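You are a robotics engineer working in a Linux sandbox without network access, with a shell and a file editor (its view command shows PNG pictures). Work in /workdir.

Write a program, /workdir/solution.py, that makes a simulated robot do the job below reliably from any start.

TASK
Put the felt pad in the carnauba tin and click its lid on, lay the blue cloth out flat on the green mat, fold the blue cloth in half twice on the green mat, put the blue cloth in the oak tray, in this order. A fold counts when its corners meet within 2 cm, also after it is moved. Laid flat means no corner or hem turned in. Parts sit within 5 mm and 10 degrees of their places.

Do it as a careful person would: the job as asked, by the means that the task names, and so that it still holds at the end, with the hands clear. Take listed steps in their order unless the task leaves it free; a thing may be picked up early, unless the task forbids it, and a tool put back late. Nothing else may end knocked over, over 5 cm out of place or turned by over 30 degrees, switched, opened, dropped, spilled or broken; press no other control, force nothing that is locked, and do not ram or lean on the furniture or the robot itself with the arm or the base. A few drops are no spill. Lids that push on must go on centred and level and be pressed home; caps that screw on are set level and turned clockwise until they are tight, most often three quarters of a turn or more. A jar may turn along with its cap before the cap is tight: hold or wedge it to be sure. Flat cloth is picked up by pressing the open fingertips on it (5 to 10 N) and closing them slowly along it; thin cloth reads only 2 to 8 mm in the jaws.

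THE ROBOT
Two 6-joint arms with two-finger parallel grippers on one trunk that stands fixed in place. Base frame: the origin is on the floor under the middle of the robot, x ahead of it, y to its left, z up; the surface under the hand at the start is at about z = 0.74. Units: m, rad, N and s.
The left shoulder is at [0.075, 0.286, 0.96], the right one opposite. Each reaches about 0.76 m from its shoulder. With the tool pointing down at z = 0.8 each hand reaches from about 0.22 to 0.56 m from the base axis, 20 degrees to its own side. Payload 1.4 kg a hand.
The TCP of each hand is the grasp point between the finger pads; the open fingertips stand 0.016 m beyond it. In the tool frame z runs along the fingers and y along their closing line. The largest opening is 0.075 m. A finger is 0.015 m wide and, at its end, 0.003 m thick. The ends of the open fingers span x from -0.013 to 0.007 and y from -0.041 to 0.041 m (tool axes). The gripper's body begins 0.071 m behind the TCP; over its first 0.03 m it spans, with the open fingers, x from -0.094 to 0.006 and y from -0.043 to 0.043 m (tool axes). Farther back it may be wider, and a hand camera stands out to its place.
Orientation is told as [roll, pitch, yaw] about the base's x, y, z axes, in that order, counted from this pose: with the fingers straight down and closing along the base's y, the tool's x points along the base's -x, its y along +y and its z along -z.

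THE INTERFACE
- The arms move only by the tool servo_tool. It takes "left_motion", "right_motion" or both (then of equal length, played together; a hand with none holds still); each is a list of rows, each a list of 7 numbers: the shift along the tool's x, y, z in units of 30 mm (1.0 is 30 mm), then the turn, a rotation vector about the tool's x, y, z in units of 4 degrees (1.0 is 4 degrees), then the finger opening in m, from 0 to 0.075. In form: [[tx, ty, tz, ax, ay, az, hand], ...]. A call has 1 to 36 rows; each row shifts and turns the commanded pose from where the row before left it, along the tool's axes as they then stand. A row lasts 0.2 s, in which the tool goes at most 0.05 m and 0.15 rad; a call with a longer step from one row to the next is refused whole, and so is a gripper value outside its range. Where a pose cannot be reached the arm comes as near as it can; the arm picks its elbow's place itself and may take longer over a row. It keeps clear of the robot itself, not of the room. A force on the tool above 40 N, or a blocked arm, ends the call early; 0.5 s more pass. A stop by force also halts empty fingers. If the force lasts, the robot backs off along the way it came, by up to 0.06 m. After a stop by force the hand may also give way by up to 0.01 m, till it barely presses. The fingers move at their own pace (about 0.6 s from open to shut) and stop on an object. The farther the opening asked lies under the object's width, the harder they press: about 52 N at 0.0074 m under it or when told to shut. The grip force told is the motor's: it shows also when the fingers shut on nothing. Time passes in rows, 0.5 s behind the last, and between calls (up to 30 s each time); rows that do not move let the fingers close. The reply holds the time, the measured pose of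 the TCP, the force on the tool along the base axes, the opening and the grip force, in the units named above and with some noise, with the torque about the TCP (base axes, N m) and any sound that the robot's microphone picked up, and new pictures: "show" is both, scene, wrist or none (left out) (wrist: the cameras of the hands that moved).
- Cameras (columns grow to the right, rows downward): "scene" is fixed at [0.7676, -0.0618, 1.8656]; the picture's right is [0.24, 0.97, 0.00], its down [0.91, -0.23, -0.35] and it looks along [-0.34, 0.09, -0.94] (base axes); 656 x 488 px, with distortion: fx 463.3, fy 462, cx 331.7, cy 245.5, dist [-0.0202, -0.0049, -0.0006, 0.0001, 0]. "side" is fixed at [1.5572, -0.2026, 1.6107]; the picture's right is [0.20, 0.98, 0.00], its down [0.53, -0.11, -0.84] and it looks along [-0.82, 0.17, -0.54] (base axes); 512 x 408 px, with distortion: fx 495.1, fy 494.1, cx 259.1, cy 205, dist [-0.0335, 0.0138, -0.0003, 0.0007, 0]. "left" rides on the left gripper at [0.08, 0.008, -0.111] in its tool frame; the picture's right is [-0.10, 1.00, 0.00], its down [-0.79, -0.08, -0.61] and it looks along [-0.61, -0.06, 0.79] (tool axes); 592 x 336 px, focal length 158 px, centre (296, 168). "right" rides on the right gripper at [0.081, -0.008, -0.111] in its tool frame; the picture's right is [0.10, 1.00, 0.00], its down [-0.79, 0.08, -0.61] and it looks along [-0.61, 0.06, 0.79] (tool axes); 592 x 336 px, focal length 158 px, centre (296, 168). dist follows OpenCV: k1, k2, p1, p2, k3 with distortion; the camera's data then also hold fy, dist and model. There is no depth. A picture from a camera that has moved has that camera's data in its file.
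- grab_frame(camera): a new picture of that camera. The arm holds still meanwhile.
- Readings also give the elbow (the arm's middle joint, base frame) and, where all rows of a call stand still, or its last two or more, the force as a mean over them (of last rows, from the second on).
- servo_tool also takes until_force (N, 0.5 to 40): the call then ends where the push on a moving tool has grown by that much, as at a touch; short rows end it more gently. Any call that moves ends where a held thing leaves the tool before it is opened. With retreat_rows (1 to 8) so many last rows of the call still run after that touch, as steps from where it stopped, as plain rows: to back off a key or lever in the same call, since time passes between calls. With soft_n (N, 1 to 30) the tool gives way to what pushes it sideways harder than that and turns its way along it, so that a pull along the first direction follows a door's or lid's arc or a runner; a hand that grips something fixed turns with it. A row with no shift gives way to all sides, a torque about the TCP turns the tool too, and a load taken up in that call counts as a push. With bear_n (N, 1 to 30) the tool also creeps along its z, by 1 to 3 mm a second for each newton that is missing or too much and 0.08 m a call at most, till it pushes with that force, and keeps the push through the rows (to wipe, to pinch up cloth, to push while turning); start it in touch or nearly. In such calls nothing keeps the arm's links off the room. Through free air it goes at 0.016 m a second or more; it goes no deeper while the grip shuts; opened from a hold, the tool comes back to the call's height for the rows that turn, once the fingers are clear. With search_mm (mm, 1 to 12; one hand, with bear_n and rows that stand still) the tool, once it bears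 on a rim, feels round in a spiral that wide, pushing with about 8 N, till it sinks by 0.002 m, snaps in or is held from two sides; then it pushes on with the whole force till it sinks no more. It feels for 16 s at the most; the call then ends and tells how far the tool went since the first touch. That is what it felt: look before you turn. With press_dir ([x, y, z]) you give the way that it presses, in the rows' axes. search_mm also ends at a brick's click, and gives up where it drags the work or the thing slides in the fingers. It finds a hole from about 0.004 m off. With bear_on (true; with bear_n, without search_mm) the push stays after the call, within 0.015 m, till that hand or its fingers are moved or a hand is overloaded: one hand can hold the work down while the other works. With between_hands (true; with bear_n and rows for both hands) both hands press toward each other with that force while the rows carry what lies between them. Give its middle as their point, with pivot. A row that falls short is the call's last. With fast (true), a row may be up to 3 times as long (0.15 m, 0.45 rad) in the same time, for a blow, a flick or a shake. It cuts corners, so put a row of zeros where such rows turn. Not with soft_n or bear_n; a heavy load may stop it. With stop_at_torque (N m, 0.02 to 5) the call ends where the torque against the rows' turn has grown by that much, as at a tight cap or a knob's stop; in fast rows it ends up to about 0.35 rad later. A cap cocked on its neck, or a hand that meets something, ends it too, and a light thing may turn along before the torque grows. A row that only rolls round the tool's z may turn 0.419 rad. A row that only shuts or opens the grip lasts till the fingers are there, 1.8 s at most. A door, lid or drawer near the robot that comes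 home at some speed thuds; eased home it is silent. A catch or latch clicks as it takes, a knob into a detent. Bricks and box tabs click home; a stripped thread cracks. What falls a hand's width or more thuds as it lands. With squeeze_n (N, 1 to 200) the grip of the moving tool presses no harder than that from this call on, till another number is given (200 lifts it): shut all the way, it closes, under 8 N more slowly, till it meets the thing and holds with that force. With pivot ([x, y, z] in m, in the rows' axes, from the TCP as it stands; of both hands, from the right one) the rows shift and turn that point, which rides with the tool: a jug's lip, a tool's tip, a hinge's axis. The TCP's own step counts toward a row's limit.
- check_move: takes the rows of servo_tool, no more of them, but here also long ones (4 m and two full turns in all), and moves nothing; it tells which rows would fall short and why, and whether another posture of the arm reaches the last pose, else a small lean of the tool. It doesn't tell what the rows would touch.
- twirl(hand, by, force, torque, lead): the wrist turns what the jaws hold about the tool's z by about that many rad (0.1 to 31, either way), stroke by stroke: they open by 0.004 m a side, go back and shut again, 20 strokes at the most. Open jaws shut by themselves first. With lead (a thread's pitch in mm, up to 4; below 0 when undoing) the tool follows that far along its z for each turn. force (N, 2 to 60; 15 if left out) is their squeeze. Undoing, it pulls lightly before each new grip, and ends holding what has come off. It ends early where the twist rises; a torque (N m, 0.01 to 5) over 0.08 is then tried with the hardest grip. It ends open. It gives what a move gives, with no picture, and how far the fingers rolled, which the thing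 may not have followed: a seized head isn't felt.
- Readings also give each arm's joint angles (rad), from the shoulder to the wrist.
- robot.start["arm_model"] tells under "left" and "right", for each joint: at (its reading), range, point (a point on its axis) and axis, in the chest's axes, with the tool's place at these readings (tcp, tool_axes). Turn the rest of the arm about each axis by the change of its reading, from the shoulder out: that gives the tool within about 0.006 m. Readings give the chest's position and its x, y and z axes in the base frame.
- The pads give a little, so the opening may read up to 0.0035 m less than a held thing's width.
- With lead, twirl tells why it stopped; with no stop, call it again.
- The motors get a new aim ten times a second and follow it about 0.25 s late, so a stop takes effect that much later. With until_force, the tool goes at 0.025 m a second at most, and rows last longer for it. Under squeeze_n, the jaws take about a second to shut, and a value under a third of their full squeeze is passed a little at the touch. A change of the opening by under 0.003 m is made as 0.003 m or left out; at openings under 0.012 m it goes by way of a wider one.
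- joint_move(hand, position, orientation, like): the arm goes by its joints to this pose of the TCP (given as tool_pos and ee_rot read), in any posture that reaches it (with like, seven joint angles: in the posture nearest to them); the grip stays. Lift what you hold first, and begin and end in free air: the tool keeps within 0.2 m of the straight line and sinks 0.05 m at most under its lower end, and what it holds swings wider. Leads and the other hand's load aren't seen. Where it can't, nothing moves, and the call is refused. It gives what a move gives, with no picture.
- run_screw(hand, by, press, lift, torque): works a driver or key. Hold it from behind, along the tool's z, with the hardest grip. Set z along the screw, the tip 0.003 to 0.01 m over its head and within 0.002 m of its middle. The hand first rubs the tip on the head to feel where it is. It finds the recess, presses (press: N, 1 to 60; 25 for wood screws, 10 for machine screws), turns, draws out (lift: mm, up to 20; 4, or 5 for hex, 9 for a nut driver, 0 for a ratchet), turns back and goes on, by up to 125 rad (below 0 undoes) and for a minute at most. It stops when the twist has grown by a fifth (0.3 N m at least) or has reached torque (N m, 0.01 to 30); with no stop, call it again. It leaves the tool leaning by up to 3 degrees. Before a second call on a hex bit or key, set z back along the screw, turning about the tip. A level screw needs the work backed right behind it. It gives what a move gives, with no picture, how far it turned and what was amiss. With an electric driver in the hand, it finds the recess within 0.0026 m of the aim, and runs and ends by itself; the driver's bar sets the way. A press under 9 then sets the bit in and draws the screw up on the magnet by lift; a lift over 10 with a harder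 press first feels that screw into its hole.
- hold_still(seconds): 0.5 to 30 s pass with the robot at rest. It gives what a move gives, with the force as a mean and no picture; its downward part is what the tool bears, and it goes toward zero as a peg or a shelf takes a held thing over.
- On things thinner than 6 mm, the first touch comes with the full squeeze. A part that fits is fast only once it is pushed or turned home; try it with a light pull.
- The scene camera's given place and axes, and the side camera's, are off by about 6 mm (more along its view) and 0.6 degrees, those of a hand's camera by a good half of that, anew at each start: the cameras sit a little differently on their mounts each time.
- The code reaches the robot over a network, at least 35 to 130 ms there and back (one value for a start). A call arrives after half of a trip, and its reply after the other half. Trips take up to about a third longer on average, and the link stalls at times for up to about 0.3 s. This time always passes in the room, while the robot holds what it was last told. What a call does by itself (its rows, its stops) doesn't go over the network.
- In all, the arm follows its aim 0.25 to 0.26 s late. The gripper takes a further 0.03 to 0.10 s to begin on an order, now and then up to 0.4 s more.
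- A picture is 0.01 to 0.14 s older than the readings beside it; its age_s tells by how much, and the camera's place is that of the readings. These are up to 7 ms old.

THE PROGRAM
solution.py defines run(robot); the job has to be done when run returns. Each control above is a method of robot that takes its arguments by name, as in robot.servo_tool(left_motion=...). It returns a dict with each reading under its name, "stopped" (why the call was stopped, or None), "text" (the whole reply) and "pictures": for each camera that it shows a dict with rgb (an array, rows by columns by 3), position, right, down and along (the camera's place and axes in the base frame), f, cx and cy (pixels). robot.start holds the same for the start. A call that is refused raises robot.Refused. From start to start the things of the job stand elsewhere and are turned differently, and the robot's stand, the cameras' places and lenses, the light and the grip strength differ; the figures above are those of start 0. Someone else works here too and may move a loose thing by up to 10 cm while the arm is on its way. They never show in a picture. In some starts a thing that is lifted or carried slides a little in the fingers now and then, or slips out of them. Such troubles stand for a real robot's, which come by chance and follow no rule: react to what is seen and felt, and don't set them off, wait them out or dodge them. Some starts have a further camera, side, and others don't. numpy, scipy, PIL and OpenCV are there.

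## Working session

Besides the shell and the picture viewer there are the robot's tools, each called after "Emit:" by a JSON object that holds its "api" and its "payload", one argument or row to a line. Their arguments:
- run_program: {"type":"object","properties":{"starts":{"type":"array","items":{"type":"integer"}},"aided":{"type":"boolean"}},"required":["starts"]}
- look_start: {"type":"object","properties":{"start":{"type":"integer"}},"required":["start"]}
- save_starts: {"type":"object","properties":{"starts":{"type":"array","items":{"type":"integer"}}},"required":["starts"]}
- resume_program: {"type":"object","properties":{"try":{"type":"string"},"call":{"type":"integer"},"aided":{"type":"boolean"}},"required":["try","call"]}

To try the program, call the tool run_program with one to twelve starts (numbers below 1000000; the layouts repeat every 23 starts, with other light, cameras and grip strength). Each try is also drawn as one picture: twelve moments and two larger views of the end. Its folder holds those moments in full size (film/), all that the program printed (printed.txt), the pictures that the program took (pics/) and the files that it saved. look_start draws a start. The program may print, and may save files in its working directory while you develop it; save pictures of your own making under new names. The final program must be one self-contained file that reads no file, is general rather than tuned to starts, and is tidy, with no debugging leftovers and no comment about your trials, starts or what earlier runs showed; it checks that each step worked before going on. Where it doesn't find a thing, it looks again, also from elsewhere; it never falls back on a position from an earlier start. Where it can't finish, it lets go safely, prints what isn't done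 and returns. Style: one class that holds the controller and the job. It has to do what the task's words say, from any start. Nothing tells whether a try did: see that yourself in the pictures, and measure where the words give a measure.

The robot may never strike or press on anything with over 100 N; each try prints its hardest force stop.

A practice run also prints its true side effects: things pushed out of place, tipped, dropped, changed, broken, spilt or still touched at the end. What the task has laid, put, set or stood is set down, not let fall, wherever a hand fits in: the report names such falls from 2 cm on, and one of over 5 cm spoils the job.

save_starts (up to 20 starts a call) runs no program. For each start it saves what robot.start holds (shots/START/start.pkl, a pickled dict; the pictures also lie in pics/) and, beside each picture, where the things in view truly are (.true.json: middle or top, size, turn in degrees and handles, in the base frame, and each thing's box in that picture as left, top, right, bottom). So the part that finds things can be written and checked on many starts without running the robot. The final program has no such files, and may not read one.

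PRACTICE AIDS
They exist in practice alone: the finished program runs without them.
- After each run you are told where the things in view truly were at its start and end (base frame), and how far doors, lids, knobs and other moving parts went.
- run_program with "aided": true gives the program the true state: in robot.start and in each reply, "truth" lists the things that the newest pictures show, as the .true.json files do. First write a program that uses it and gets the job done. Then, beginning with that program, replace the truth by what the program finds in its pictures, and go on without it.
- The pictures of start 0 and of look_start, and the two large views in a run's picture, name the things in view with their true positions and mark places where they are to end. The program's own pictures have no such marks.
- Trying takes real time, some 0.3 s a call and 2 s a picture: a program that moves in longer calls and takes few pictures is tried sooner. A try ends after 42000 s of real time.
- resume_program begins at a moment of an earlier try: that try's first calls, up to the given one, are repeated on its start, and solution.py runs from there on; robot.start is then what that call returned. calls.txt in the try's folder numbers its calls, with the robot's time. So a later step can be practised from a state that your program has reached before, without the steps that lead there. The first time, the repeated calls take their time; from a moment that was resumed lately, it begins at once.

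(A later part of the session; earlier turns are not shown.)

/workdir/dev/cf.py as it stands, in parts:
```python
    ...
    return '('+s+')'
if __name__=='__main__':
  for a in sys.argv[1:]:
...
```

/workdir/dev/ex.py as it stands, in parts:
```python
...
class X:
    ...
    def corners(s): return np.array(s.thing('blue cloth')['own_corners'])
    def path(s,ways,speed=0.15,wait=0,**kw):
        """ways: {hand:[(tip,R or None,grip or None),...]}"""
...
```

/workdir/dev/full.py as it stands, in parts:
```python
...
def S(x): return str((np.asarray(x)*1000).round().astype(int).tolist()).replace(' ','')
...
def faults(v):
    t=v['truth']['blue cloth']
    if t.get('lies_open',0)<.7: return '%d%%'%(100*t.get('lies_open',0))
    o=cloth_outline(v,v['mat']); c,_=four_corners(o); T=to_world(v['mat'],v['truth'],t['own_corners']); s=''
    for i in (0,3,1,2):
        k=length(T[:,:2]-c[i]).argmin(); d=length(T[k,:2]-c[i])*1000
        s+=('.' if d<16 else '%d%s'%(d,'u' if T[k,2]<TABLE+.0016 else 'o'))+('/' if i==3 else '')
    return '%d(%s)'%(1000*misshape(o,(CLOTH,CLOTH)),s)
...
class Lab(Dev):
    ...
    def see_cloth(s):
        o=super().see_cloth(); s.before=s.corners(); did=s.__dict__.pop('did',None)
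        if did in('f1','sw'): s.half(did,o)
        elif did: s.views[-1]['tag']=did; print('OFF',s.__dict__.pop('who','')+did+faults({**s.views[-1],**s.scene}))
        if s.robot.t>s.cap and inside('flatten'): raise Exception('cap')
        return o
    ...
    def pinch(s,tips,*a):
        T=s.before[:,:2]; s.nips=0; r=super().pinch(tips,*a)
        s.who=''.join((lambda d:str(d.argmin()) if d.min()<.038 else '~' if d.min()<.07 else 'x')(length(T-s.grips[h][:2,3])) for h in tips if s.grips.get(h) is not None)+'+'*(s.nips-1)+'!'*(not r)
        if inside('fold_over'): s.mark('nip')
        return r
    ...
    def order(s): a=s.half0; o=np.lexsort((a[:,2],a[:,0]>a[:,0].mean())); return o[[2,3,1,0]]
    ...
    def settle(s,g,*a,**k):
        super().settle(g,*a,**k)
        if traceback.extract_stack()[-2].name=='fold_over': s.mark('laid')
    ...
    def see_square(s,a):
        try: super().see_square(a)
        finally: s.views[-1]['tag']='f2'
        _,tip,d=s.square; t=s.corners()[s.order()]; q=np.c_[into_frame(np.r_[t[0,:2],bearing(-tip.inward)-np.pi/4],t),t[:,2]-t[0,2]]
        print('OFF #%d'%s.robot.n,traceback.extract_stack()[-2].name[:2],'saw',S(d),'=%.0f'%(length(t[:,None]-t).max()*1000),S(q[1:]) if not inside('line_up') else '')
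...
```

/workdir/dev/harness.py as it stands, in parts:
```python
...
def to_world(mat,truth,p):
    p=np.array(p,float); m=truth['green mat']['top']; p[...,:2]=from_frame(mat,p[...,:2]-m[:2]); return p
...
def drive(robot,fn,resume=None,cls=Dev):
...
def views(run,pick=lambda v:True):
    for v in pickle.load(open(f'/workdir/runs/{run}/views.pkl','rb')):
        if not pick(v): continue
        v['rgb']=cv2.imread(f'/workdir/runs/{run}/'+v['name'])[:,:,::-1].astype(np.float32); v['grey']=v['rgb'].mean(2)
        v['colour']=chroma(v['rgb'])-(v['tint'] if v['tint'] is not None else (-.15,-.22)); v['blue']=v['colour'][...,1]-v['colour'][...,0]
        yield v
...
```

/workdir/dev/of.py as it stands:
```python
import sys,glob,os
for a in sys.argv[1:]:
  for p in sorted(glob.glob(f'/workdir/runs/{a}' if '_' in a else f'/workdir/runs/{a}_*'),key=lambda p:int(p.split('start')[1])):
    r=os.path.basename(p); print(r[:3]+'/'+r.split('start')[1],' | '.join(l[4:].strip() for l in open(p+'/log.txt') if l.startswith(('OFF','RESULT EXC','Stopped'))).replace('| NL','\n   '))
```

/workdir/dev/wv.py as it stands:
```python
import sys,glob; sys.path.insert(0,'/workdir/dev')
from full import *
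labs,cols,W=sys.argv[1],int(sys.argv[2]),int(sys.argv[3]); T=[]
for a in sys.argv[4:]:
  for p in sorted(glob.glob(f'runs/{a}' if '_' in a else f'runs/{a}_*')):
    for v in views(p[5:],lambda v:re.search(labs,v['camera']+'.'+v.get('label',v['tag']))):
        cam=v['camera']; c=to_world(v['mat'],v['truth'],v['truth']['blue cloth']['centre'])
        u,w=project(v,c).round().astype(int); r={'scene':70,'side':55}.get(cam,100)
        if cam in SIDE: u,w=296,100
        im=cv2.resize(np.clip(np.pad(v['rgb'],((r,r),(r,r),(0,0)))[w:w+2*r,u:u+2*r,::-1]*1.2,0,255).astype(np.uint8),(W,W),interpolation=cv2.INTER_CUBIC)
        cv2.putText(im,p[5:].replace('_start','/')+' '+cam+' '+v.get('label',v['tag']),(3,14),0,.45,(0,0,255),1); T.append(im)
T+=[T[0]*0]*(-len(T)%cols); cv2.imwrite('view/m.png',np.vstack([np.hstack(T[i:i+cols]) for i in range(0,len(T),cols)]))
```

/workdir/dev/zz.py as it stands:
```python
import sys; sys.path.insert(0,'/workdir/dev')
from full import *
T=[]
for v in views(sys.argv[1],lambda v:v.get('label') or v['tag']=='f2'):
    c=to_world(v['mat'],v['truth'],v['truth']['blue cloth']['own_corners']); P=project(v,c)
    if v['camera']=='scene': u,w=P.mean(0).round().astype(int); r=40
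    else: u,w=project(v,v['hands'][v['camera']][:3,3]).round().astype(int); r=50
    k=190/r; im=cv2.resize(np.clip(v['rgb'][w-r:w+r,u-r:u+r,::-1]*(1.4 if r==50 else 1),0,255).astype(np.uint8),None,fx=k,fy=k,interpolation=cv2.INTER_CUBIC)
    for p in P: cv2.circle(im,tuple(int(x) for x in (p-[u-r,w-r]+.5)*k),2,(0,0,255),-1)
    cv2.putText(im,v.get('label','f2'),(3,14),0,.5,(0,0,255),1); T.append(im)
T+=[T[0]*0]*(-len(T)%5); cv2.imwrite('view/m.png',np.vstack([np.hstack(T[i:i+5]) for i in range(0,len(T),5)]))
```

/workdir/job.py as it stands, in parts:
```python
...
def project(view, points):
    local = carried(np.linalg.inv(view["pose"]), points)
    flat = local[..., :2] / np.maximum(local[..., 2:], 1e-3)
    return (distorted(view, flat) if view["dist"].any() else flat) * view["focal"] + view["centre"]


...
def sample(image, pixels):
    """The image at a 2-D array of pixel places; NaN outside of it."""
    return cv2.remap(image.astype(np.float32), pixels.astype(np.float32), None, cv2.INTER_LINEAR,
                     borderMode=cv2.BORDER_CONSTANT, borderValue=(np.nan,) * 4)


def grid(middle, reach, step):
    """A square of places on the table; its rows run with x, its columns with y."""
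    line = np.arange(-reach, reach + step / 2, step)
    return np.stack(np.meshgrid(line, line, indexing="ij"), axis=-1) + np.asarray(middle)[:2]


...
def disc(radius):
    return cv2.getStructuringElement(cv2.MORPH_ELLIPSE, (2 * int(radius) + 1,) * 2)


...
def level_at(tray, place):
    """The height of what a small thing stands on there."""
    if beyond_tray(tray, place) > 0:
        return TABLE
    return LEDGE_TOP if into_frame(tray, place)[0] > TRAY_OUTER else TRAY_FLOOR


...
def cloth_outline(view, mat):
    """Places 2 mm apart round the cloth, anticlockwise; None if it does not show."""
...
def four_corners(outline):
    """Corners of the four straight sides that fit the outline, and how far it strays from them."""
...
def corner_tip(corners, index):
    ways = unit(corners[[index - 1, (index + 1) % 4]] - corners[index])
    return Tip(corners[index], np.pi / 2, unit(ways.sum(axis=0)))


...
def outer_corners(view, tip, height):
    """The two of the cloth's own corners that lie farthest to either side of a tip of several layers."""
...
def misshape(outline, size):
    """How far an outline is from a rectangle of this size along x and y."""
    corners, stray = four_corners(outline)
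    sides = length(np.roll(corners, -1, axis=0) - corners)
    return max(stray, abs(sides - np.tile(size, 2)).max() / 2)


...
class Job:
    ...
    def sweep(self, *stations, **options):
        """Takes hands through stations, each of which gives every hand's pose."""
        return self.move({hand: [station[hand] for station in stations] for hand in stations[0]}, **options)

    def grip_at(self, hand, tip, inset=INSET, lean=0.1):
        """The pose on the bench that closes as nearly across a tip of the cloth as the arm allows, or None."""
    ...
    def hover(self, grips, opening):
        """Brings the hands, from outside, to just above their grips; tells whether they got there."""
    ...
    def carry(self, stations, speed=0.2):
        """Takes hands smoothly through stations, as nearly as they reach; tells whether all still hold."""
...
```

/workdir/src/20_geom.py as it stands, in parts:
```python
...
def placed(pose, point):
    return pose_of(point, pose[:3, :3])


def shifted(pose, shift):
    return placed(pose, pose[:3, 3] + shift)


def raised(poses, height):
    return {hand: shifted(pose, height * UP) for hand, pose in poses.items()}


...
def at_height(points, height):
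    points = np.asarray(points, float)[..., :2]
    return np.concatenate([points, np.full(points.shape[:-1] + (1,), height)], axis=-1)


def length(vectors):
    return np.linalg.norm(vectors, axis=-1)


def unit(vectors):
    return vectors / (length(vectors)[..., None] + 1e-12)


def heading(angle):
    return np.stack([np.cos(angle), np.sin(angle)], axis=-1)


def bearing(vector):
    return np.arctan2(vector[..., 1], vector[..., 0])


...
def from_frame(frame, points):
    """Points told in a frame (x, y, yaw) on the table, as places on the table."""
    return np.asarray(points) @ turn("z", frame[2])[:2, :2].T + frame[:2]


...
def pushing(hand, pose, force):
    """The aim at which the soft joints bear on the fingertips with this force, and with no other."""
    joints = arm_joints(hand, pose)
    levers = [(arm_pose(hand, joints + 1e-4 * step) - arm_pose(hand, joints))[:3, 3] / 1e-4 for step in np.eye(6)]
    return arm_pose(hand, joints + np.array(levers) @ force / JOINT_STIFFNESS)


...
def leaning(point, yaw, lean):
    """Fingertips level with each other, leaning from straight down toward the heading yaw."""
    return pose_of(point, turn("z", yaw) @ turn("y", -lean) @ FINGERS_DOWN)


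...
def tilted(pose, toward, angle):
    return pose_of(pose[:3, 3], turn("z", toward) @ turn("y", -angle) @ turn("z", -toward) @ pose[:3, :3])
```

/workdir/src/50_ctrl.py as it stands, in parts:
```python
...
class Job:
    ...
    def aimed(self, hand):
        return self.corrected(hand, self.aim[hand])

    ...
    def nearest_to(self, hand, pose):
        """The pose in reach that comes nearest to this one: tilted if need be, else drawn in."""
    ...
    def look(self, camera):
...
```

View /workdir/view/m.png

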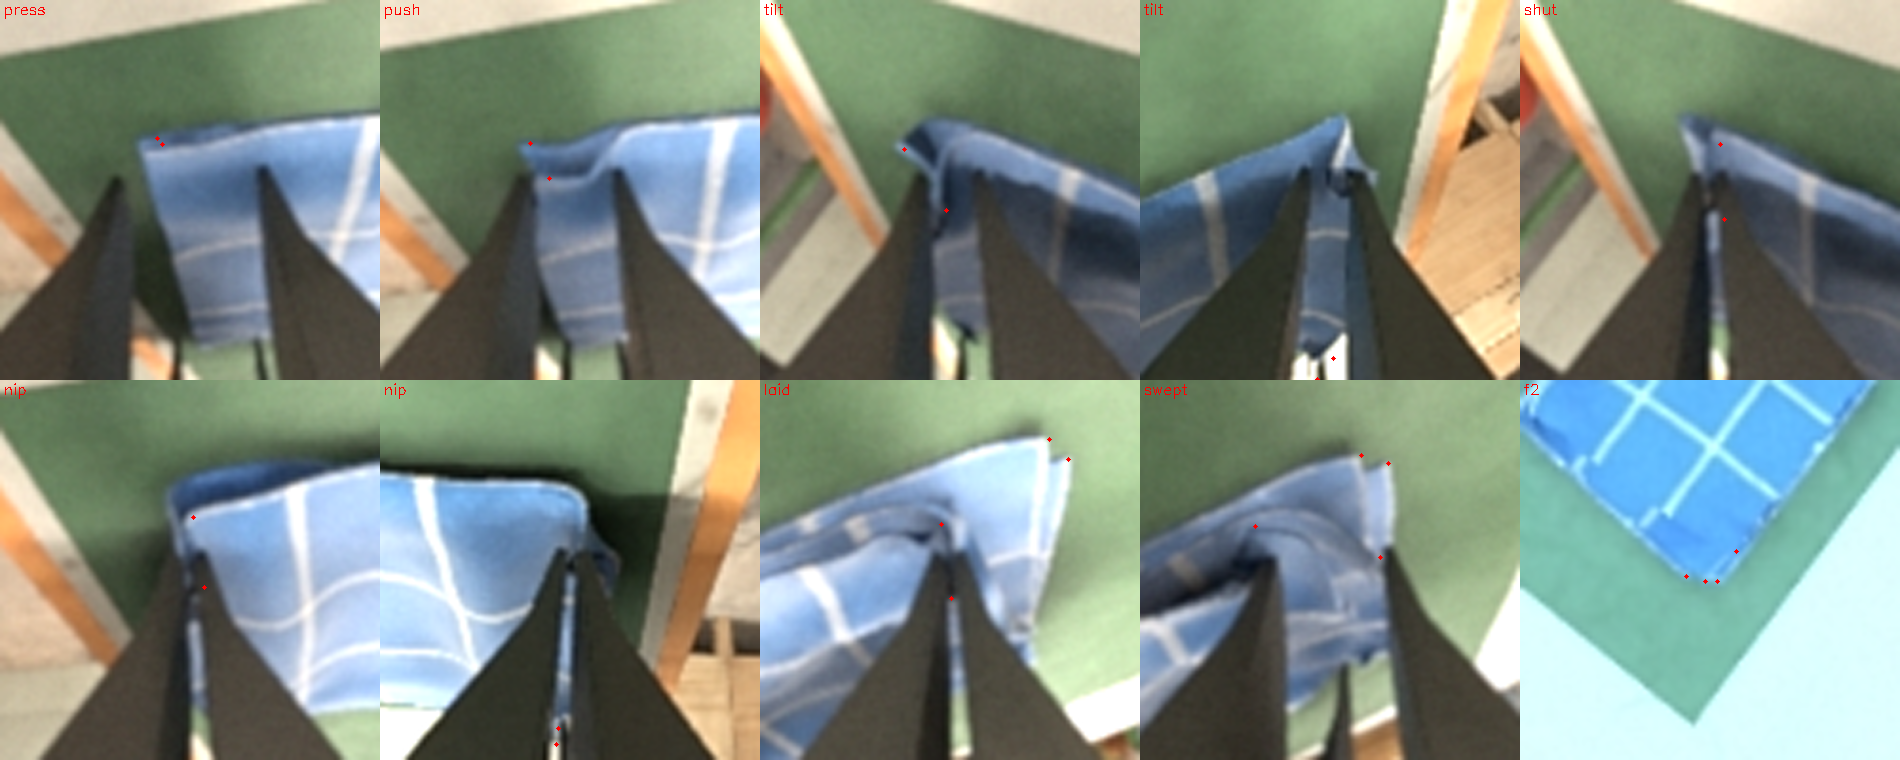

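```bash
cd /workdir; python dev/wv.py 'left.(nip|laid|open|swept|off)|scene.f2' 6 300 149 150 151 152
```

```text
(no output)
```

View /workdir/view/m.png

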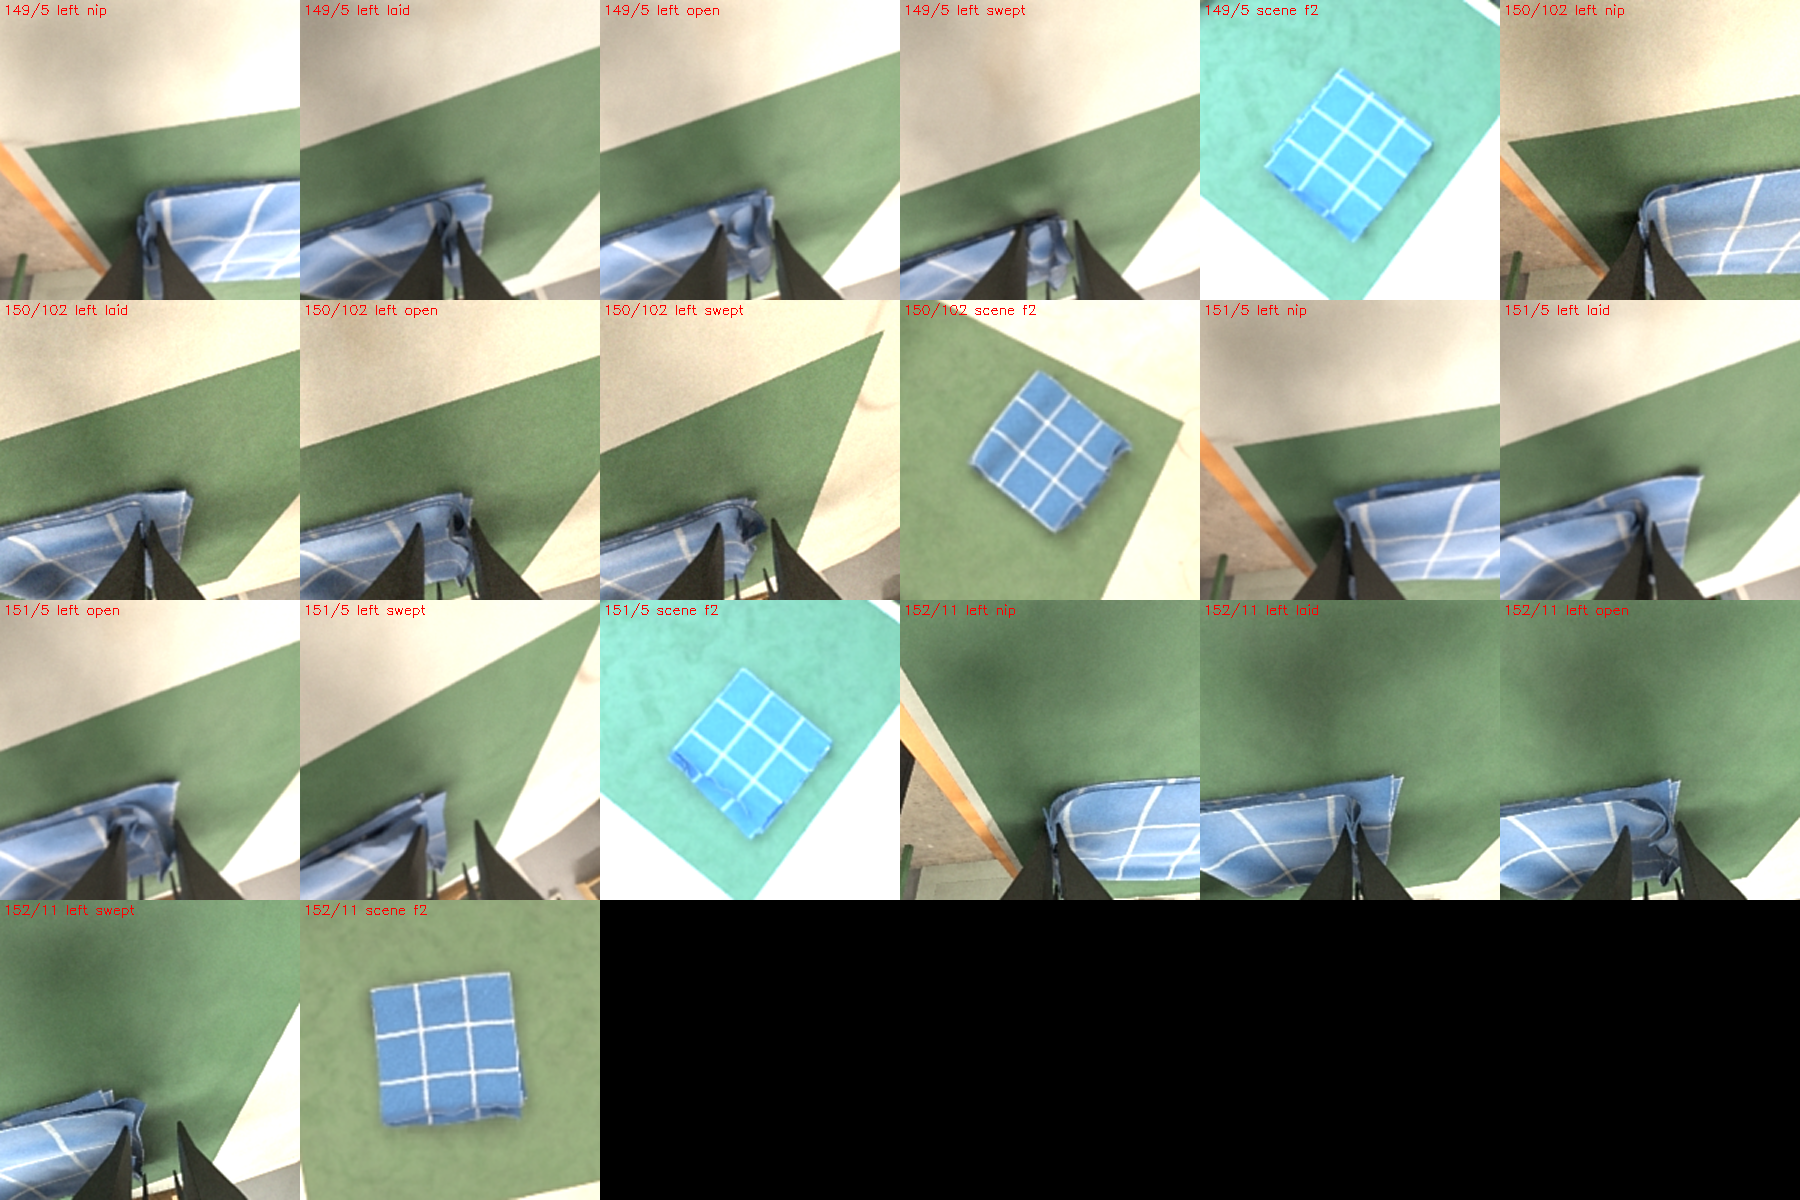

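```bash
cd /workdir; wc -l dev/{arch,lip,kn,cl}.py; cat dev/arch.py dev/lip.py dev/kn.py | cut -c1-200 | head -110; for n in 153 154 155 156; do python dev/of.py $n | cut -c1-400; done
```

```text
  124 dev/arch.py
   21 dev/lip.py
   41 dev/kn.py
   32 dev/cl.py
  218 total
from full import *
HALF={102:('098',236),104:('098',381),107:('098',344),11:('069',194),5:('069',219),1:('069',223),0:('069',166)}
def half_state(): r,n=HALF[start_no()]; return ('%s_start%d'%(r,start_no()),n)
def mv(j,tag,*cams):
    for c in cams: j.look(c,'ar'); j.views[-1]['label']=tag
    print('OFF',tag,S((j.corners()-j.before)[j.order()][:,0]))
def trial(j):
    c=four_corners(j.see_cloth())[0]; tips=halving_line(j.scene,c); H=tips['left']
    g=j.grip_at('right',H._replace(yaw=tips['right'].yaw),.035,.4)
    j.travel({'left':scooping(at_height(H.place+[.05,.035],TABLE+.01),PINCH)},opening=PINCH)
    j.hover({'right':g},WIDE_PINCH)
    for f in (3,6,9):
        j.go('right',g,pushing('right',g,-f*UP),rows=2)
        j.shut_slowly('right',opening=.042); mv(j,'f%d'%f,'left','scene')
        j.go('right',pushing('right',g,-3*UP)); j.go('right',None,opening=WIDE_PINCH,rows=5); mv(j,'back','left')
    j.withdraw('right')
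def hl(j,tag,*cams):
    for c in cams: j.look(c,'ar'); j.views[-1]['label']=tag
    print('OFF',tag,S(length(j.corners()-j.tip('left'))[j.order()]),'w%.1f g%.0f'%(j.width('left')*1000,j.squeeze('left')))
def two(j,inset=.018,op=WIDE_PINCH,lean=.45,more=.004,tilt=.7):
    c=four_corners(j.see_cloth())[0]; tips=halving_line(j.scene,c)
    assert j.pinch(tips,inset,op,lean); mv(j,'nip'); hl(j,'nip','left','right')
    end=max(.37,j.mat[0]-.17); way=j.laying(HALVING,end+.23,np.array([end,c[:,1].mean()])); gap=line_between(j.grips)[2]+more
    j.carry(j.hoisting(way[0][0],gap,way[0][1]+.025)); hl(j,'hang','left','right')
    j.carry([j.lined_up(p,np.pi/2,gap,h,tilt) for p,h in way],.12); hl(j,'laid','left')
    j.set_down(*SIDE,opening=.024); j.see_square(np.pi/4)
def var(j,inset=.018,op=WIDE_PINCH,lean=.45,more=.004,tilt=.7,force=6.5,hard=False,step=.0059):
    c=four_corners(j.see_cloth())[0]; tips=halving_line(j.scene,c); j.did=None
    g={h:j.grip_at(h,t,inset,lean) for h,t in tips.items()}; j.hover(g,op)
    j.sweep(g,{h:pushing(h,p,-force*UP) for h,p in g.items()},rows=2); a={h:j.tip(h) for h in SIDE}
    j.sweep(dict.fromkeys(SIDE),opening=.008,rows=int((op-.008)/step),squeeze_n=200)
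    if hard: j.sweep(dict.fromkeys(SIDE),opening=0.)
    else: j.tighten(g,7)
    print('OFF press',S([a[h][0]-g[h][0,3] for h in SIDE]),'drift',S([j.tip(h)[0]-a[h][0] for h in SIDE]))
    j.sweep(raised(g,.002)); j.tighten(g,3); j.sweep(raised(g,.02),rows=2); j.mark('nip')
    end=max(.37,j.mat[0]-.17); way=j.laying(HALVING,end+.23,np.array([end,c[:,1].mean()])); gap=line_between(j.grips)[2]+more
    j.carry(j.hoisting(way[0][0],gap,way[0][1]+.025)); j.mark('hang')
    j.carry([j.lined_up(p,np.pi/2,gap,h,tilt) for p,h in way],.12); j.mark('laid')
    j.set_down(*SIDE,opening=.024); j.see_square(np.pi/4)
def cyc(j,V):
    c=four_corners(j.see_cloth())[0]; tips=halving_line(j.scene,c); j.did=None; o=j.order()
    def X(): j.look('scene','ar'); return (j.corners()-j.before)[o][:,0]*[1,1,-1,-1]
    for v in V:
        p=dict(inset=.018,op=WIDE_PINCH,lean=.45,force=6.5,step=.0059)|v
        g={h:j.grip_at(h,t,p['inset'],p['lean']) for h,t in tips.items()}; j.hover(g,p['op']); a=X()
        j.sweep(g,{h:pushing(h,q,-p['force']*UP) for h,q in g.items()},rows=2); out=[]
        j.sweep(dict.fromkeys(SIDE),opening=.012,rows=int((p['op']-.012)/p['step']),squeeze_n=200); b=X(); j.look('left','ar'); j.views[-1]['label']=str(v)
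        j.sweep({h:pushing(h,q,-3*UP) for h,q in g.items()}); j.sweep(dict.fromkeys(SIDE),opening=OPEN,rows=8); d=X()
        print('OFF NL',v,'from',S(a),'moved',S(b-a),'lag',S((b-a)[[1,3]]-(b-a)[[0,2]]),'back',S(d))
        j.sweep(raised(g,.025))
def st(j,tag,*cams):
    for c in cams: j.look(c,'ar'); j.views[-1]['label']=tag
    t=j.corners()[j.order()]; print('OFF',tag,S(t-j.tip('left')),*['w%.1f g%.0f'%(j.width(h)*1000,j.squeeze(h)) for h in SIDE])
def classic(j,inset=.02,op=.06,lean=.45,apex=.115,over=0.,zend=.02,force=4):
    c=four_corners(j.see_cloth())[0]; j.did=None
    tips={'left':corner_tip(c,3),'right':corner_tip(c,0)}; ends={'left':corner_tip(c,2),'right':corner_tip(c,1)}
    g={h:j.grip_at(h,t,inset,lean) for h,t in tips.items()}; print('OFF clear',j.arms_clear(raised(g,.08),g)); j.hover(g,op)
    j.nip(g,force); st(j,'nip','left','right')
    e={h:t.place+inset*t.inward+[over,0] for h,t in ends.items()}
    def at(p,z): return {h:placed(g[h],at_height(g[h][:2,3]*(1-p)+e[h]*p,TABLE+z)) for h in SIDE}
    j.carry([at(.1,.055),at(.35,apex),at(.6,apex),at(.9,.05),at(1,zend)],.1); st(j,'laid','left','right')
    j.let_go(*SIDE,opening=.04); st(j,'off','left'); j.see_square(np.pi/4)
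def seq(j,inset=.018,op=WIDE_PINCH,lean=.45,more=.004,tilt=.7,force=6.5,pre=0,first=False,op0=OPEN,shut0=.02):
    c=four_corners(j.see_cloth())[0]; tips=halving_line(j.scene,c); j.did=None; o=j.order()
    def X(tag): j.look('scene','ar'); j.views[-1]['label']=tag; print('OFF',tag,S((j.corners()-j.before)[o][:,0]*[1,1,-1,-1]))
    g={h:j.grip_at(h,t,inset,lean) for h,t in tips.items()}; j.hover(g,op0 if pre else op)
    for _ in range(pre):
        j.sweep(g,{h:pushing(h,q,-force*UP) for h,q in g.items()},rows=2); j.shut_slowly(*SIDE,opening=shut0); X('in')
        j.sweep({h:pushing(h,q,-3*UP) for h,q in g.items()}); j.sweep(dict.fromkeys(SIDE),opening=op0,rows=8); X('out')
        j.sweep(raised(g,.012)); j.sweep(raised(g,.012),opening=op)
    if first:
        j.nip({'right':g['right']},force); X('r'); j.look('left','ar'); j.views[-1]['label']='r'; j.nip({'left':g['left']},force)
    else: j.nip(g,force)
    X('mv'); j.mark('nip')
    end=max(.37,j.mat[0]-.17); way=j.laying(HALVING,end+.23,np.array([end,c[:,1].mean()])); gap=line_between(j.grips)[2]+more
    j.carry(j.hoisting(way[0][0],gap,way[0][1]+.025)); j.mark('hang')
    j.carry([j.lined_up(p,np.pi/2,gap,h,tilt) for p,h in way],.12)
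    j.set_down(*SIDE,opening=.024); j.see_square(np.pi/4)
def var2(j,inset=.018,rin=None,op=WIDE_PINCH,rop=None,lean=.45,more=.004,tilt=.7,force=6.5,hold=2,shut=.0085):
    c=four_corners(j.see_cloth())[0]; tips=halving_line(j.scene,c); j.did=None
    g={h:j.grip_at(h,t,rin if rin and h=='right' else inset,lean) for h,t in tips.items()}; assert j.arms_clear(raised(g,.05),g) or lean<.5; j.hover(g,op)
    j.sweep(g,{h:pushing(h,p,-force*UP) for h,p in g.items()},rows=2)
    j.shut_slowly(*SIDE,opening=shut)
    for o in (shut-.0032,shut-.0064):
        H=[h for h in SIDE if j.squeeze(h)<hold]
        if H: j.sweep(dict.fromkeys(H),opening=o)
    j.sweep(raised(g,.002)); j.sweep(raised(g,.02),rows=2); j.mark('nip')
    end=max(.37,j.mat[0]-.17); way=j.laying(HALVING,end+.23,np.array([end,c[:,1].mean()])); gap=line_between(j.grips)[2]+more
    j.carry(j.hoisting(way[0][0],gap,way[0][1]+.025)); j.mark('hang')
    try: j.look('side','ar'); j.views[-1]['label']='hang'
    except Exception: pass
    j.carry([j.lined_up(p,np.pi/2,gap,h,tilt) for p,h in way],.12); j.mark('laid')
    j.set_down(*SIDE,opening=.024); j.see_square(np.pi/4)
def var3(j,inset=.018,op=WIDE_PINCH,lean=.45,more=.004,tilt=.7,force=6.5,pre=(),steps=(.03,.018,.012,.008,.0048,.0016),bias=0.):
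    c=four_corners(j.see_cloth())[0]; tips=halving_line(j.scene,c); j.did=None; o=j.order()
    def X(tag): j.look('left','ar'); j.views[-1]['label']=tag; print('OFF',tag,S((j.corners()-j.before)[o][:,0]*[1,1,-1,-1]),'g%.0f'%j.squeeze('left'))
    g={h:shifted(j.grip_at(h,t,inset,lean),[bias,0,0]) for h,t in tips.items()}; j.hover(g,op); P={h:pushing(h,p,-force*UP) for h,p in g.items()}
    for s in pre:
        j.sweep(g,P,rows=2); j.shut_slowly(*SIDE,opening=s); X('in'); j.sweep(g,raised(g,.012)); j.sweep(dict.fromkeys(SIDE),opening=op,rows=3); X('out')
    j.sweep(g,P,rows=2)
    for s in steps:
        if s>=.008: j.shut_slowly(*SIDE,opening=s)
        else:
            H=[h for h in SIDE if j.squeeze(h)<3]
            if H: j.sweep(dict.fromkeys(H),opening=s)
        X('%.0f'%(s*1000))
    j.sweep(raised(g,.002)); j.tighten(g,3); X('free'); j.sweep(raised(g,.02),rows=2); j.mark('nip')
    end=max(.37,j.mat[0]-.17); gap=line_between(j.grips)[2]+more; less=sum(op-s for s in pre)/2; k=1-less/.135
    way=j.laying([(a*k,b*k) for a,b in HALVING],end+.23,np.array([end+less,c[:,1].mean()]))
    j.carry(j.hoisting(way[0][0],gap,way[0][1]+.025)); j.mark('hang')
153/200 [[353,-290],[675,-290],[675,36],[353,31]] [[676,37,741],[356,28,750],[353,-288,741],[653,-258,751]]
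154/200 0 [1,10,20] | 3 [8,15,21] | 8 [20,26,20]
155/200 s [2,8,21] | p [4,6,18] | 0.5 [3,10,21] | p [3,10,21] | 20 [6,11,21] | p [6,12,22] | 0.5 [6,11,21] | p [6,11,21] | 20 [6,11,21]
156/200 0 [2,1,1] [-2,0,1] w38.1 g0 w38.1 g0 | nip [-1,1,22] [20,5,14] w2.9 g9 w2.7 g9 | 0 [8,-12,2] [-3,-2,6] w37.8 g0 w37.8 g0 | nip [20,1,17] [22,1,9] w1.9 g47 w2.9 g9 | 25 [24,-7,1] [-9,-7,4] w38.1 g0 w37.9 g0 | wait [24,-7,1] [-9,-7,4] w38.1 g0 w37.9 g0
```

```bash
cd /workdir; cat > dev/sh.py <<'E'
from full import *
class Sh(Lab):
    def rel(s,tag,*cams):
        for h in cams or ['left']: s.look(h,'ar'); s.views[-1]['label']=tag
        t=s.corners()[s.order()]; print('OFF',tag,S(t[1:]-t[0]))
    def shovel(self,hand,start,end,height,tilt=.7,op=.04):
        way=bearing(end-start)
        poses=[self.nearest_to(hand,shifted(tilted(leaning(at_height(p,height),way-SIDE[hand]*np.pi/2,.1),way,tilt),(op/2+.003)*at_height(np.cos(tilt)*heading(way),np.sin(tilt)))) for p in np.linspace(start,end,8)]
        self.go(hand,shifted(poses[0],.035*UP),shifted(poses[0],.012*UP),opening=op)
        self.settle({hand:shifted(poses[0],.006*UP)},.002,2)
        self.go(hand,*poses[:4],speed=.05); self.rel('sh1',hand)
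        self.go(hand,*poses[4:],speed=.05); self.rel('sh2',hand)
        self.go(hand,shifted(poses[-1],.04*UP))
    def fold_over(self, corners, opening=0.05, over=.005, z=.007, drift=1):
        self.half0=self.before
        along = unit(corners[1] + corners[2] - corners[0] - corners[3])
        across = {hand: heading(bearing(along) - side * np.pi / 2) for hand, side in SIDE.items()}
        def tips_at(places):
            return {hand: Tip(place + (opening / 2 - 0.005) * along, np.pi, across[hand], bearing(across[hand])) for hand, place in zip(SIDE, places)}
        def close_up(*indices):
            return [outer_corners(self.look(hand), corner_tip(corners, index), TABLE + 0.004).mean(axis=0) for hand, index in zip(SIDE, indices)]
        def station(places, back, height):
            return {hand: placed(self.grips[hand], at_height(place - back * along + 0.018 * across[hand], TABLE + height)) for hand, place in zip(SIDE, places)}
        grips = {hand: self.grip_at(hand, tip, 0.018, 0.45) for hand, tip in tips_at(corners[[3, 0]]).items()}
        self.hover(grips, opening)
        ends = corners[[2, 1]]
        assert self.pinch(tips_at(close_up(3, 0)), 0.018, opening, 0.45, along*drift)
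        self.carry([station(ends, back, height) for back, height in ((0.26, 0.05), (0.21, 0.07), (0.15, 0.07))], 0.1)
        ends, tuck = close_up(2, 1), opening - 0.005 - over
        self.carry([station(ends, tuck + 0.012, 0.035), station(ends, tuck, 0.018)], 0.1)
        self.settle({hand: self.nearest_to(hand, pose) for hand, pose in station(ends, tuck, 0.018).items()}, 0.002, 2)
        self.sweep(dict.fromkeys(SIDE),opening=.05,rows=3); self.rel('open','left','right')
        self.sweep(raised({h:self.aimed(h) for h in SIDE},.035))
        ends=dict(zip(SIDE,ends))
        for hand,other in (('right','left'),('left','right')):
            pin=self.nearest_to(other,leaning(at_height(ends[other]-.1*along+.025*across[other],TABLE+.004),bearing(across[other]),.65))
            self.go(other,shifted(pin,.05*UP),pin,pushing(other,pin,-10*UP),speed=.1,rows=2,opening=.07)
            p=ends[hand]+.014*across[hand]
            self.shovel(hand,p-.06*along,p+.012*along,TABLE+z)
            self.go(other,pin,shifted(pin,.05*UP))
            self.go(hand,shifted(self.aimed(hand),at_height(-.05*across[hand],0)))
E
cat > solution.py <<'E'
import sys; sys.path.insert(0,'/workdir/dev')
from sh import *
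def exp(j):
    o=j.see_cloth(); j.fold_over(four_corners(o)[0]); j.see_square(np.pi/4)
def run(robot): drive(robot,exp,resume=('157_start5',132),cls=Sh)
E
```

```text
(no output)
```

Emit:
{"api": "resume_program", "payload": {
  "try": "157_start5",
  "call": 132,
  "aided": true
}}

```text
start 5: the program ran to its end; ended at 325 s after 51 calls; force stops 0; side effects: none; picture: runs/163_start5/film.png
truly, at the start (base frame, m): felt pad middle [0.456, -0.479, 0.757], turned -21.0 degrees; carnauba tin lid middle [0.469, -0.628, 0.765], turned -111.0 degrees; blue cloth middle [0.556, 0.204, 0.76], its own corners [[0.527, 0.264, 0.741], [0.475, 0.183, 0.753], [0.625, 0.195, 0.741], [0.6, 0.32, 0.741]], 22% lying open; green mat top [0.52, -0.13, 0.74], turned -90.0 degrees; oak tray top [0.483, -0.466, 0.748], turned -21.0 degrees; carnauba wax tin middle [0.38, -0.594, 0.769], turned -21.0 degrees; oak tray middle [0.468, -0.505, 0.756], turned -21.0 degrees
truly, at the end (base frame, m): felt pad middle [0.497, -0.477, 0.757], turned -21.0 degrees; carnauba tin lid middle [0.51, -0.626, 0.765], turned -111.0 degrees; blue cloth middle [0.574, -0.043, 0.744], its own corners [[0.65, 0.034, 0.745], [0.649, 0.033, 0.741], [0.655, 0.023, 0.757], [0.657, 0.032, 0.755]], 26% lying open; green mat top [0.52, -0.13, 0.74], turned -90.0 degrees; oak tray top [0.524, -0.464, 0.748], turned -21.0 degrees; carnauba wax tin middle [0.421, -0.592, 0.769], turned -21.0 degrees; oak tray middle [0.509, -0.503, 0.756], turned -21.0 degrees
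 real 265 cpu 1
```

```bash
cd /workdir; python dev/of.py 163; python dev/zz.py 163_start5
```

```text
163/5 nip [[2,16,5],[0,2,-8]] | laid [[46,11],[47,12]] w3.6/19 w3.4/19 | open [[0,1,6],[-29,2,22],[-55,-9,14]] | sh1 [[1,2,4],[3,2,20],[1,-6,19]] | sh2 [[1,2,4],[4,2,20],[1,-5,19]] | sh1 [[1,1,5],[0,-2,21],[-2,-10,19]] | sh2 [[2,1,2],[12,0,3],[10,-10,5]] | #183 ex saw 8 =20 [[1,1,4],[8,-1,14],[6,-10,16]]
```

View /workdir/view/m.png

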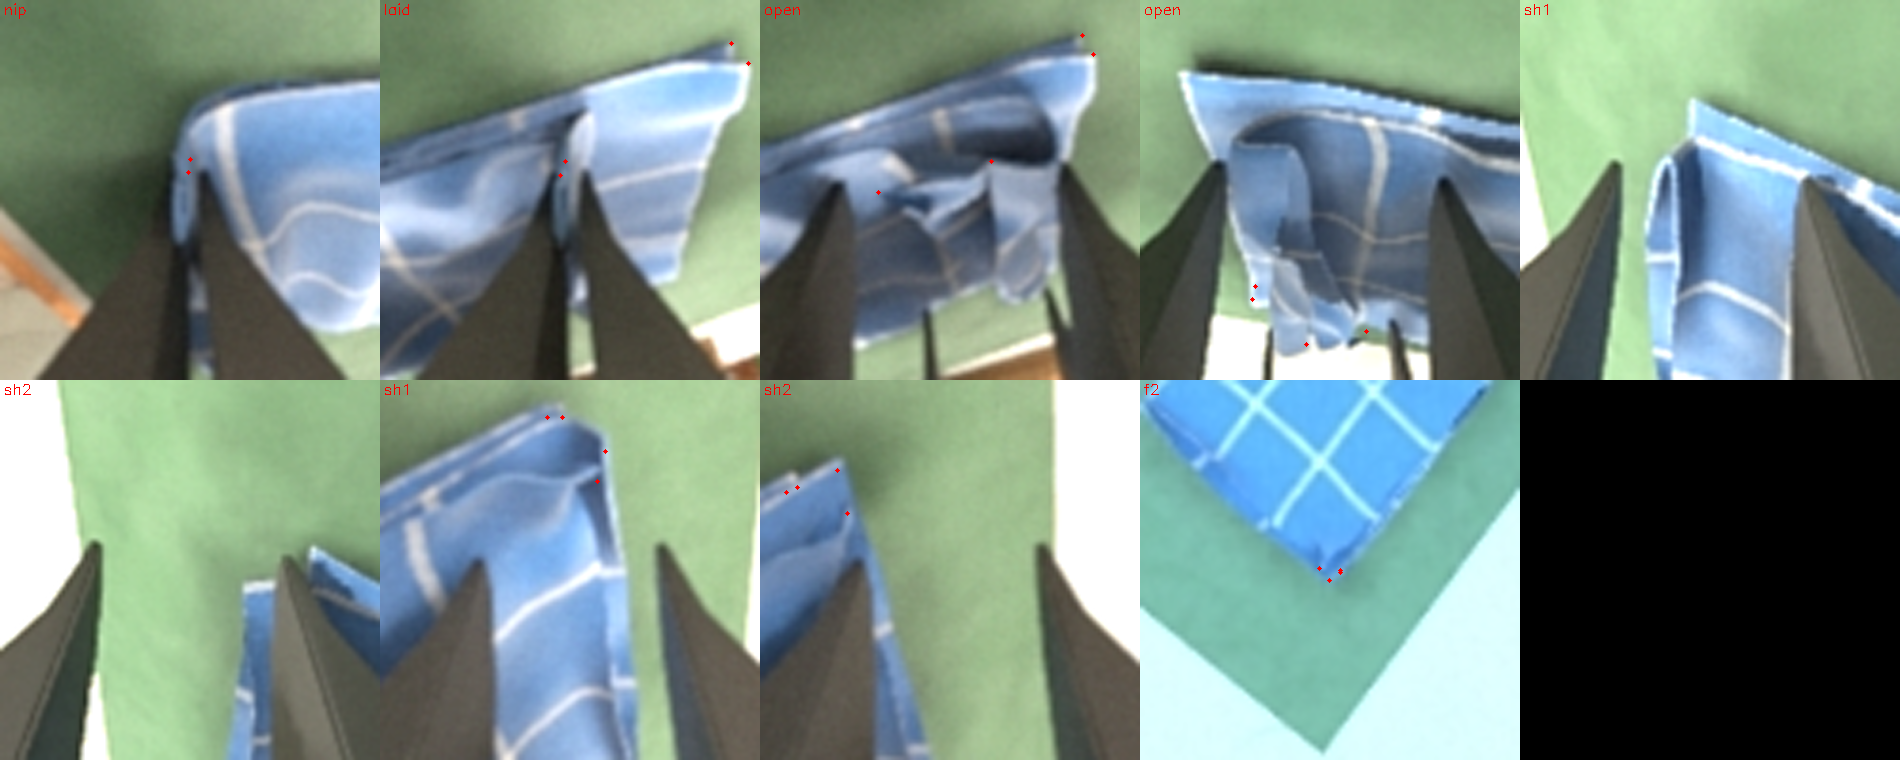

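```bash
cd /workdir; cat > dev/st.py <<'E'
import sys,glob; sys.path.insert(0,'/workdir/dev')
from full import *
def top_corner(view, corners, height):
    steps=np.arange(-0.068,0.0681,0.002); ridge=np.exp(-((abs(steps)-CLOTH/12)/0.003)**2)
    checks=np.maximum.outer(ridge,ridge).astype(np.float32); fits=[]
    for angle in bearing(corners[0]-corners[2])-np.pi/4+np.linspace(-0.2,0.2,17):
        frame=np.r_[corners.mean(axis=0),angle]; places=grid([0,0],0.094,0.002)
        light=np.nan_to_num(sample(view['rgb'][...,0],project(view,at_height(from_frame(frame,places),height))))
        score=cv2.matchTemplate(cv2.morphologyEx(light,cv2.MORPH_TOPHAT,disc(3)),checks,cv2.TM_CCOEFF_NORMED)
        shift=0.002*np.array(np.unravel_index(score.argmax(),score.shape))-0.026
        fits.append((score.max(),from_frame(frame,shift+CLOTH/4)))
    return max(fits,key=lambda fit:fit[0])
if __name__=='__main__':
  for p in sorted(glob.glob('runs/1[0-9][0-9]_*'))+sorted(glob.glob('runs/098_*')):
    if not os.path.exists(p+'/views.pkl'): continue
    for v in views(p[5:],lambda v:v['tag']=='f2' and v['camera']=='scene'):
        o=cloth_outline(v,v['mat'])
        if o is None or misshape(o,(CLOTH/2,CLOTH/2))>.03: continue
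        T=to_world(v['mat'],v['truth'],v['truth']['blue cloth']['own_corners']); c=four_corners(o)[0]; c=np.roll(c,-length(c-np.median(T[:,:2],0)).argmin(),0)
        z=level_at(v['tray'],c.mean(0)); sc,q=top_corner(v,c,z+.008); e=outer_corners(v,corner_tip(c,0),z+.004); P=np.r_[e,[q]]
        print(p[5:].replace('_start','/'),v['n'],'T' if z>TABLE+.001 else ' ','score %.2f'%sc,'ends',S(length(e[0]-e[1])),'all',S(length(P[:,None]-P).max()),'true xy',S(length((T[:,None]-T)[...,:2]).max()),'near',S(length(T[:,:2]-q).min()),'m',S(misshape(o,(CLOTH/2,CLOTH/2))))
E
python dev/st.py > /tmp/st.txt; wc -l /tmp/st.txt; sort -k4 -t' ' /tmp/st.txt | awk '{print}' | grep -v '^098' | sort | cut -c1-80 | pr -2 -t -w 150
```

```text
91 /tmp/st.txt
100/102 261   score 0.89 ends 29 all 29 true xy 25 near 1 m 9		   141/11 242	score 0.95 ends 9 all 9 true xy 23 near 4 m 4
101/107 366   score 0.90 ends 18 all 18 true xy 14 near 2 m 4		   141/11 266	score 0.88 ends 8 all 14 true xy 35 near 12 m 21
102/102 267   score 0.92 ends 34 all 34 true xy 30 near 1 m 12		   142/5 241   score 0.86 ends 30 all 30 true xy 30 near 10 m 14
103/104 410   score 0.89 ends 47 all 47 true xy 43 near 9 m 21		   143/11 219	score 0.45 ends 52 all 52 true xy 43 near 9 m 21
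104/11 224   score 0.86 ends 34 all 34 true xy 28 near 4 m 12		   144/102 265	 score 0.78 ends 26 all 26 true xy 19 near 23 m 13
105/5 250   score 0.94 ends 25 all 25 true xy 21 near 1 m 9		   146/102 254	 score 0.91 ends 37 all 37 true xy 35 near 0 m 15
106/102 262   score 0.90 ends 28 all 28 true xy 21 near 2 m 9		   148/102 263	 score 0.45 ends 8 all 20 true xy 107 near 19 m 14
107/102 265   score 0.93 ends 12 all 12 true xy 9 near 1 m 5		   149/5 245   score 0.94 ends 17 all 17 true xy 24 near 10 m 11
108/102 262   score 0.92 ends 33 all 33 true xy 28 near 2 m 11		   150/102 265	 score 0.88 ends 9 all 9 true xy 20 near 9 m 9
109/102 262   score 0.90 ends 36 all 36 true xy 35 near 2 m 14		   151/5 251   score 0.90 ends 25 all 25 true xy 19 near 5 m 7
110/11 219   score 0.86 ends 32 all 32 true xy 22 near 7 m 9		   152/11 221	score 0.88 ends 27 all 27 true xy 25 near 8 m 7
111/11 217   score 0.90 ends 62 all 62 true xy 131 near 4 m 29		   157/1 177   score 0.69 ends 11 all 15 true xy 48 near 11 m 10
119/102 258   score 0.43 ends 12 all 33 true xy 189 near 27 m 12	   157/1 183   score 0.70 ends 15 all 22 true xy 48 near 12 m 10
120/107 368   score 0.57 ends 4 all 19 true xy 201 near 16 m 15		   157/1 189   score 0.76 ends 17 all 19 true xy 49 near 12 m 9
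121/102 258   score 0.29 ends 13 all 32 true xy 200 near 24 m 17	   157/1 206 T score 0.80 ends 13 all 27 true xy 25 near 16 m 8
125/11 222   score 0.90 ends 8 all 11 true xy 63 near 8 m 14		   157/20 178	score 0.75 ends 28 all 28 true xy 54 near 16 m 9
126/11 224   score 0.88 ends 27 all 27 true xy 27 near 6 m 9		   157/20 184	score 0.76 ends 28 all 28 true xy 54 near 16 m 9
127/11 225   score 0.88 ends 28 all 28 true xy 27 near 5 m 9		   157/20 190	score 0.75 ends 25 all 25 true xy 54 near 16 m 8
127/11 249   score 0.64 ends 11 all 11 true xy 16 near 4 m 9		   157/20 208 T score 0.67 ends 6 all 18 true xy 47 near 16 m 9
127/11 273   score 0.58 ends 11 all 15 true xy 12 near 7 m 8		   157/3 214   score 0.68 ends 20 all 20 true xy 61 near 5 m 5
128/102 268   score 0.93 ends 35 all 35 true xy 30 near 2 m 12		   157/3 220   score 0.68 ends 16 all 16 true xy 59 near 4 m 4
128/102 293   score 0.59 ends 37 all 37 true xy 34 near 2 m 11		   157/3 226   score 0.68 ends 14 all 14 true xy 60 near 3 m 4
128/102 319   score 0.53 ends 34 all 39 true xy 26 near 7 m 7		   157/3 244 T score 0.64 ends 4 all 10 true xy 95 near 7 m 7
129/102 264   score 0.93 ends 24 all 24 true xy 24 near 1 m 8		   157/5 164   score 0.71 ends 9 all 21 true xy 52 near 18 m 10
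130/11 220   score 0.89 ends 36 all 36 true xy 32 near 5 m 10		   157/5 170   score 0.69 ends 12 all 23 true xy 57 near 16 m 11
131/5 244   score 0.94 ends 32 all 32 true xy 28 near 2 m 8		   157/5 176   score 0.67 ends 14 all 22 true xy 60 near 16 m 12
132/102 265   score 0.92 ends 24 all 24 true xy 24 near 1 m 8		   157/5 193 T score 0.66 ends 6 all 23 true xy 71 near 16 m 12
132/102 294   score 0.57 ends 24 all 24 true xy 26 near 4 m 7		   157/6 183   score 0.86 ends 4 all 4 true xy 10 near 3 m 8
132/102 323   score 0.58 ends 36 all 36 true xy 26 near 3 m 9		   157/6 189   score 0.81 ends 4 all 5 true xy 11 near 4 m 7
133/5 245   score 0.93 ends 25 all 25 true xy 28 near 2 m 8		   157/6 195   score 0.83 ends 5 all 5 true xy 12 near 1 m 7
133/5 273   score 0.41 ends 44 all 47 true xy 49 near 2 m 10		   157/6 201   score 0.89 ends 4 all 4 true xy 13 near 1 m 6
133/5 301   score 0.30 ends 48 all 55 true xy 48 near 9 m 17		   157/6 207   score 0.91 ends 5 all 5 true xy 13 near 0 m 6
134/5 255   score 0.94 ends 26 all 26 true xy 21 near 2 m 9		   157/6 213   score 0.89 ends 6 all 6 true xy 13 near 1 m 6
135/5 257   score 0.91 ends 19 all 19 true xy 20 near 3 m 5		   157/6 234 T score 0.86 ends 6 all 8 true xy 14 near 6 m 9
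137/11 219   score 0.90 ends 29 all 29 true xy 48 near 9 m 9		   157/7 206   score 0.59 ends 21 all 22 true xy 61 near 17 m 9
138/102 263   score 0.91 ends 58 all 58 true xy 57 near 1 m 21		   157/7 212   score 0.60 ends 19 all 20 true xy 65 near 15 m 10
139/102 265   score 0.93 ends 25 all 25 true xy 24 near 1 m 8		   157/7 218   score 0.69 ends 19 all 20 true xy 64 near 16 m 9
139/102 287   score 0.63 ends 7 all 7 true xy 22 near 5 m 10		   157/7 224   score 0.68 ends 18 all 22 true xy 65 near 17 m 10
139/102 309   score 0.62 ends 8 all 17 true xy 65 near 8 m 15		   157/7 240 T score 0.44 ends 13 all 14 true xy 66 near 12 m 18
140/5 245   score 0.94 ends 31 all 31 true xy 28 near 2 m 8		   159/5 161   score 0.76 ends 10 all 21 true xy 25 near 15 m 4
140/5 270   score 0.91 ends 25 all 25 true xy 18 near 3 m 6		   161/5 167   score 0.54 ends 9 all 11 true xy 125 near 7 m 4
140/5 291   score 0.88 ends 24 all 24 true xy 21 near 1 m 6		   162/5 171   score 0.92 ends 21 all 27 true xy 34 near 11 m 8
141/11 221   score 0.89 ends 36 all 36 true xy 32 near 5 m 10		   163/5 183   score 0.78 ends 8 all 8 true xy 12 near 4 m 6
```

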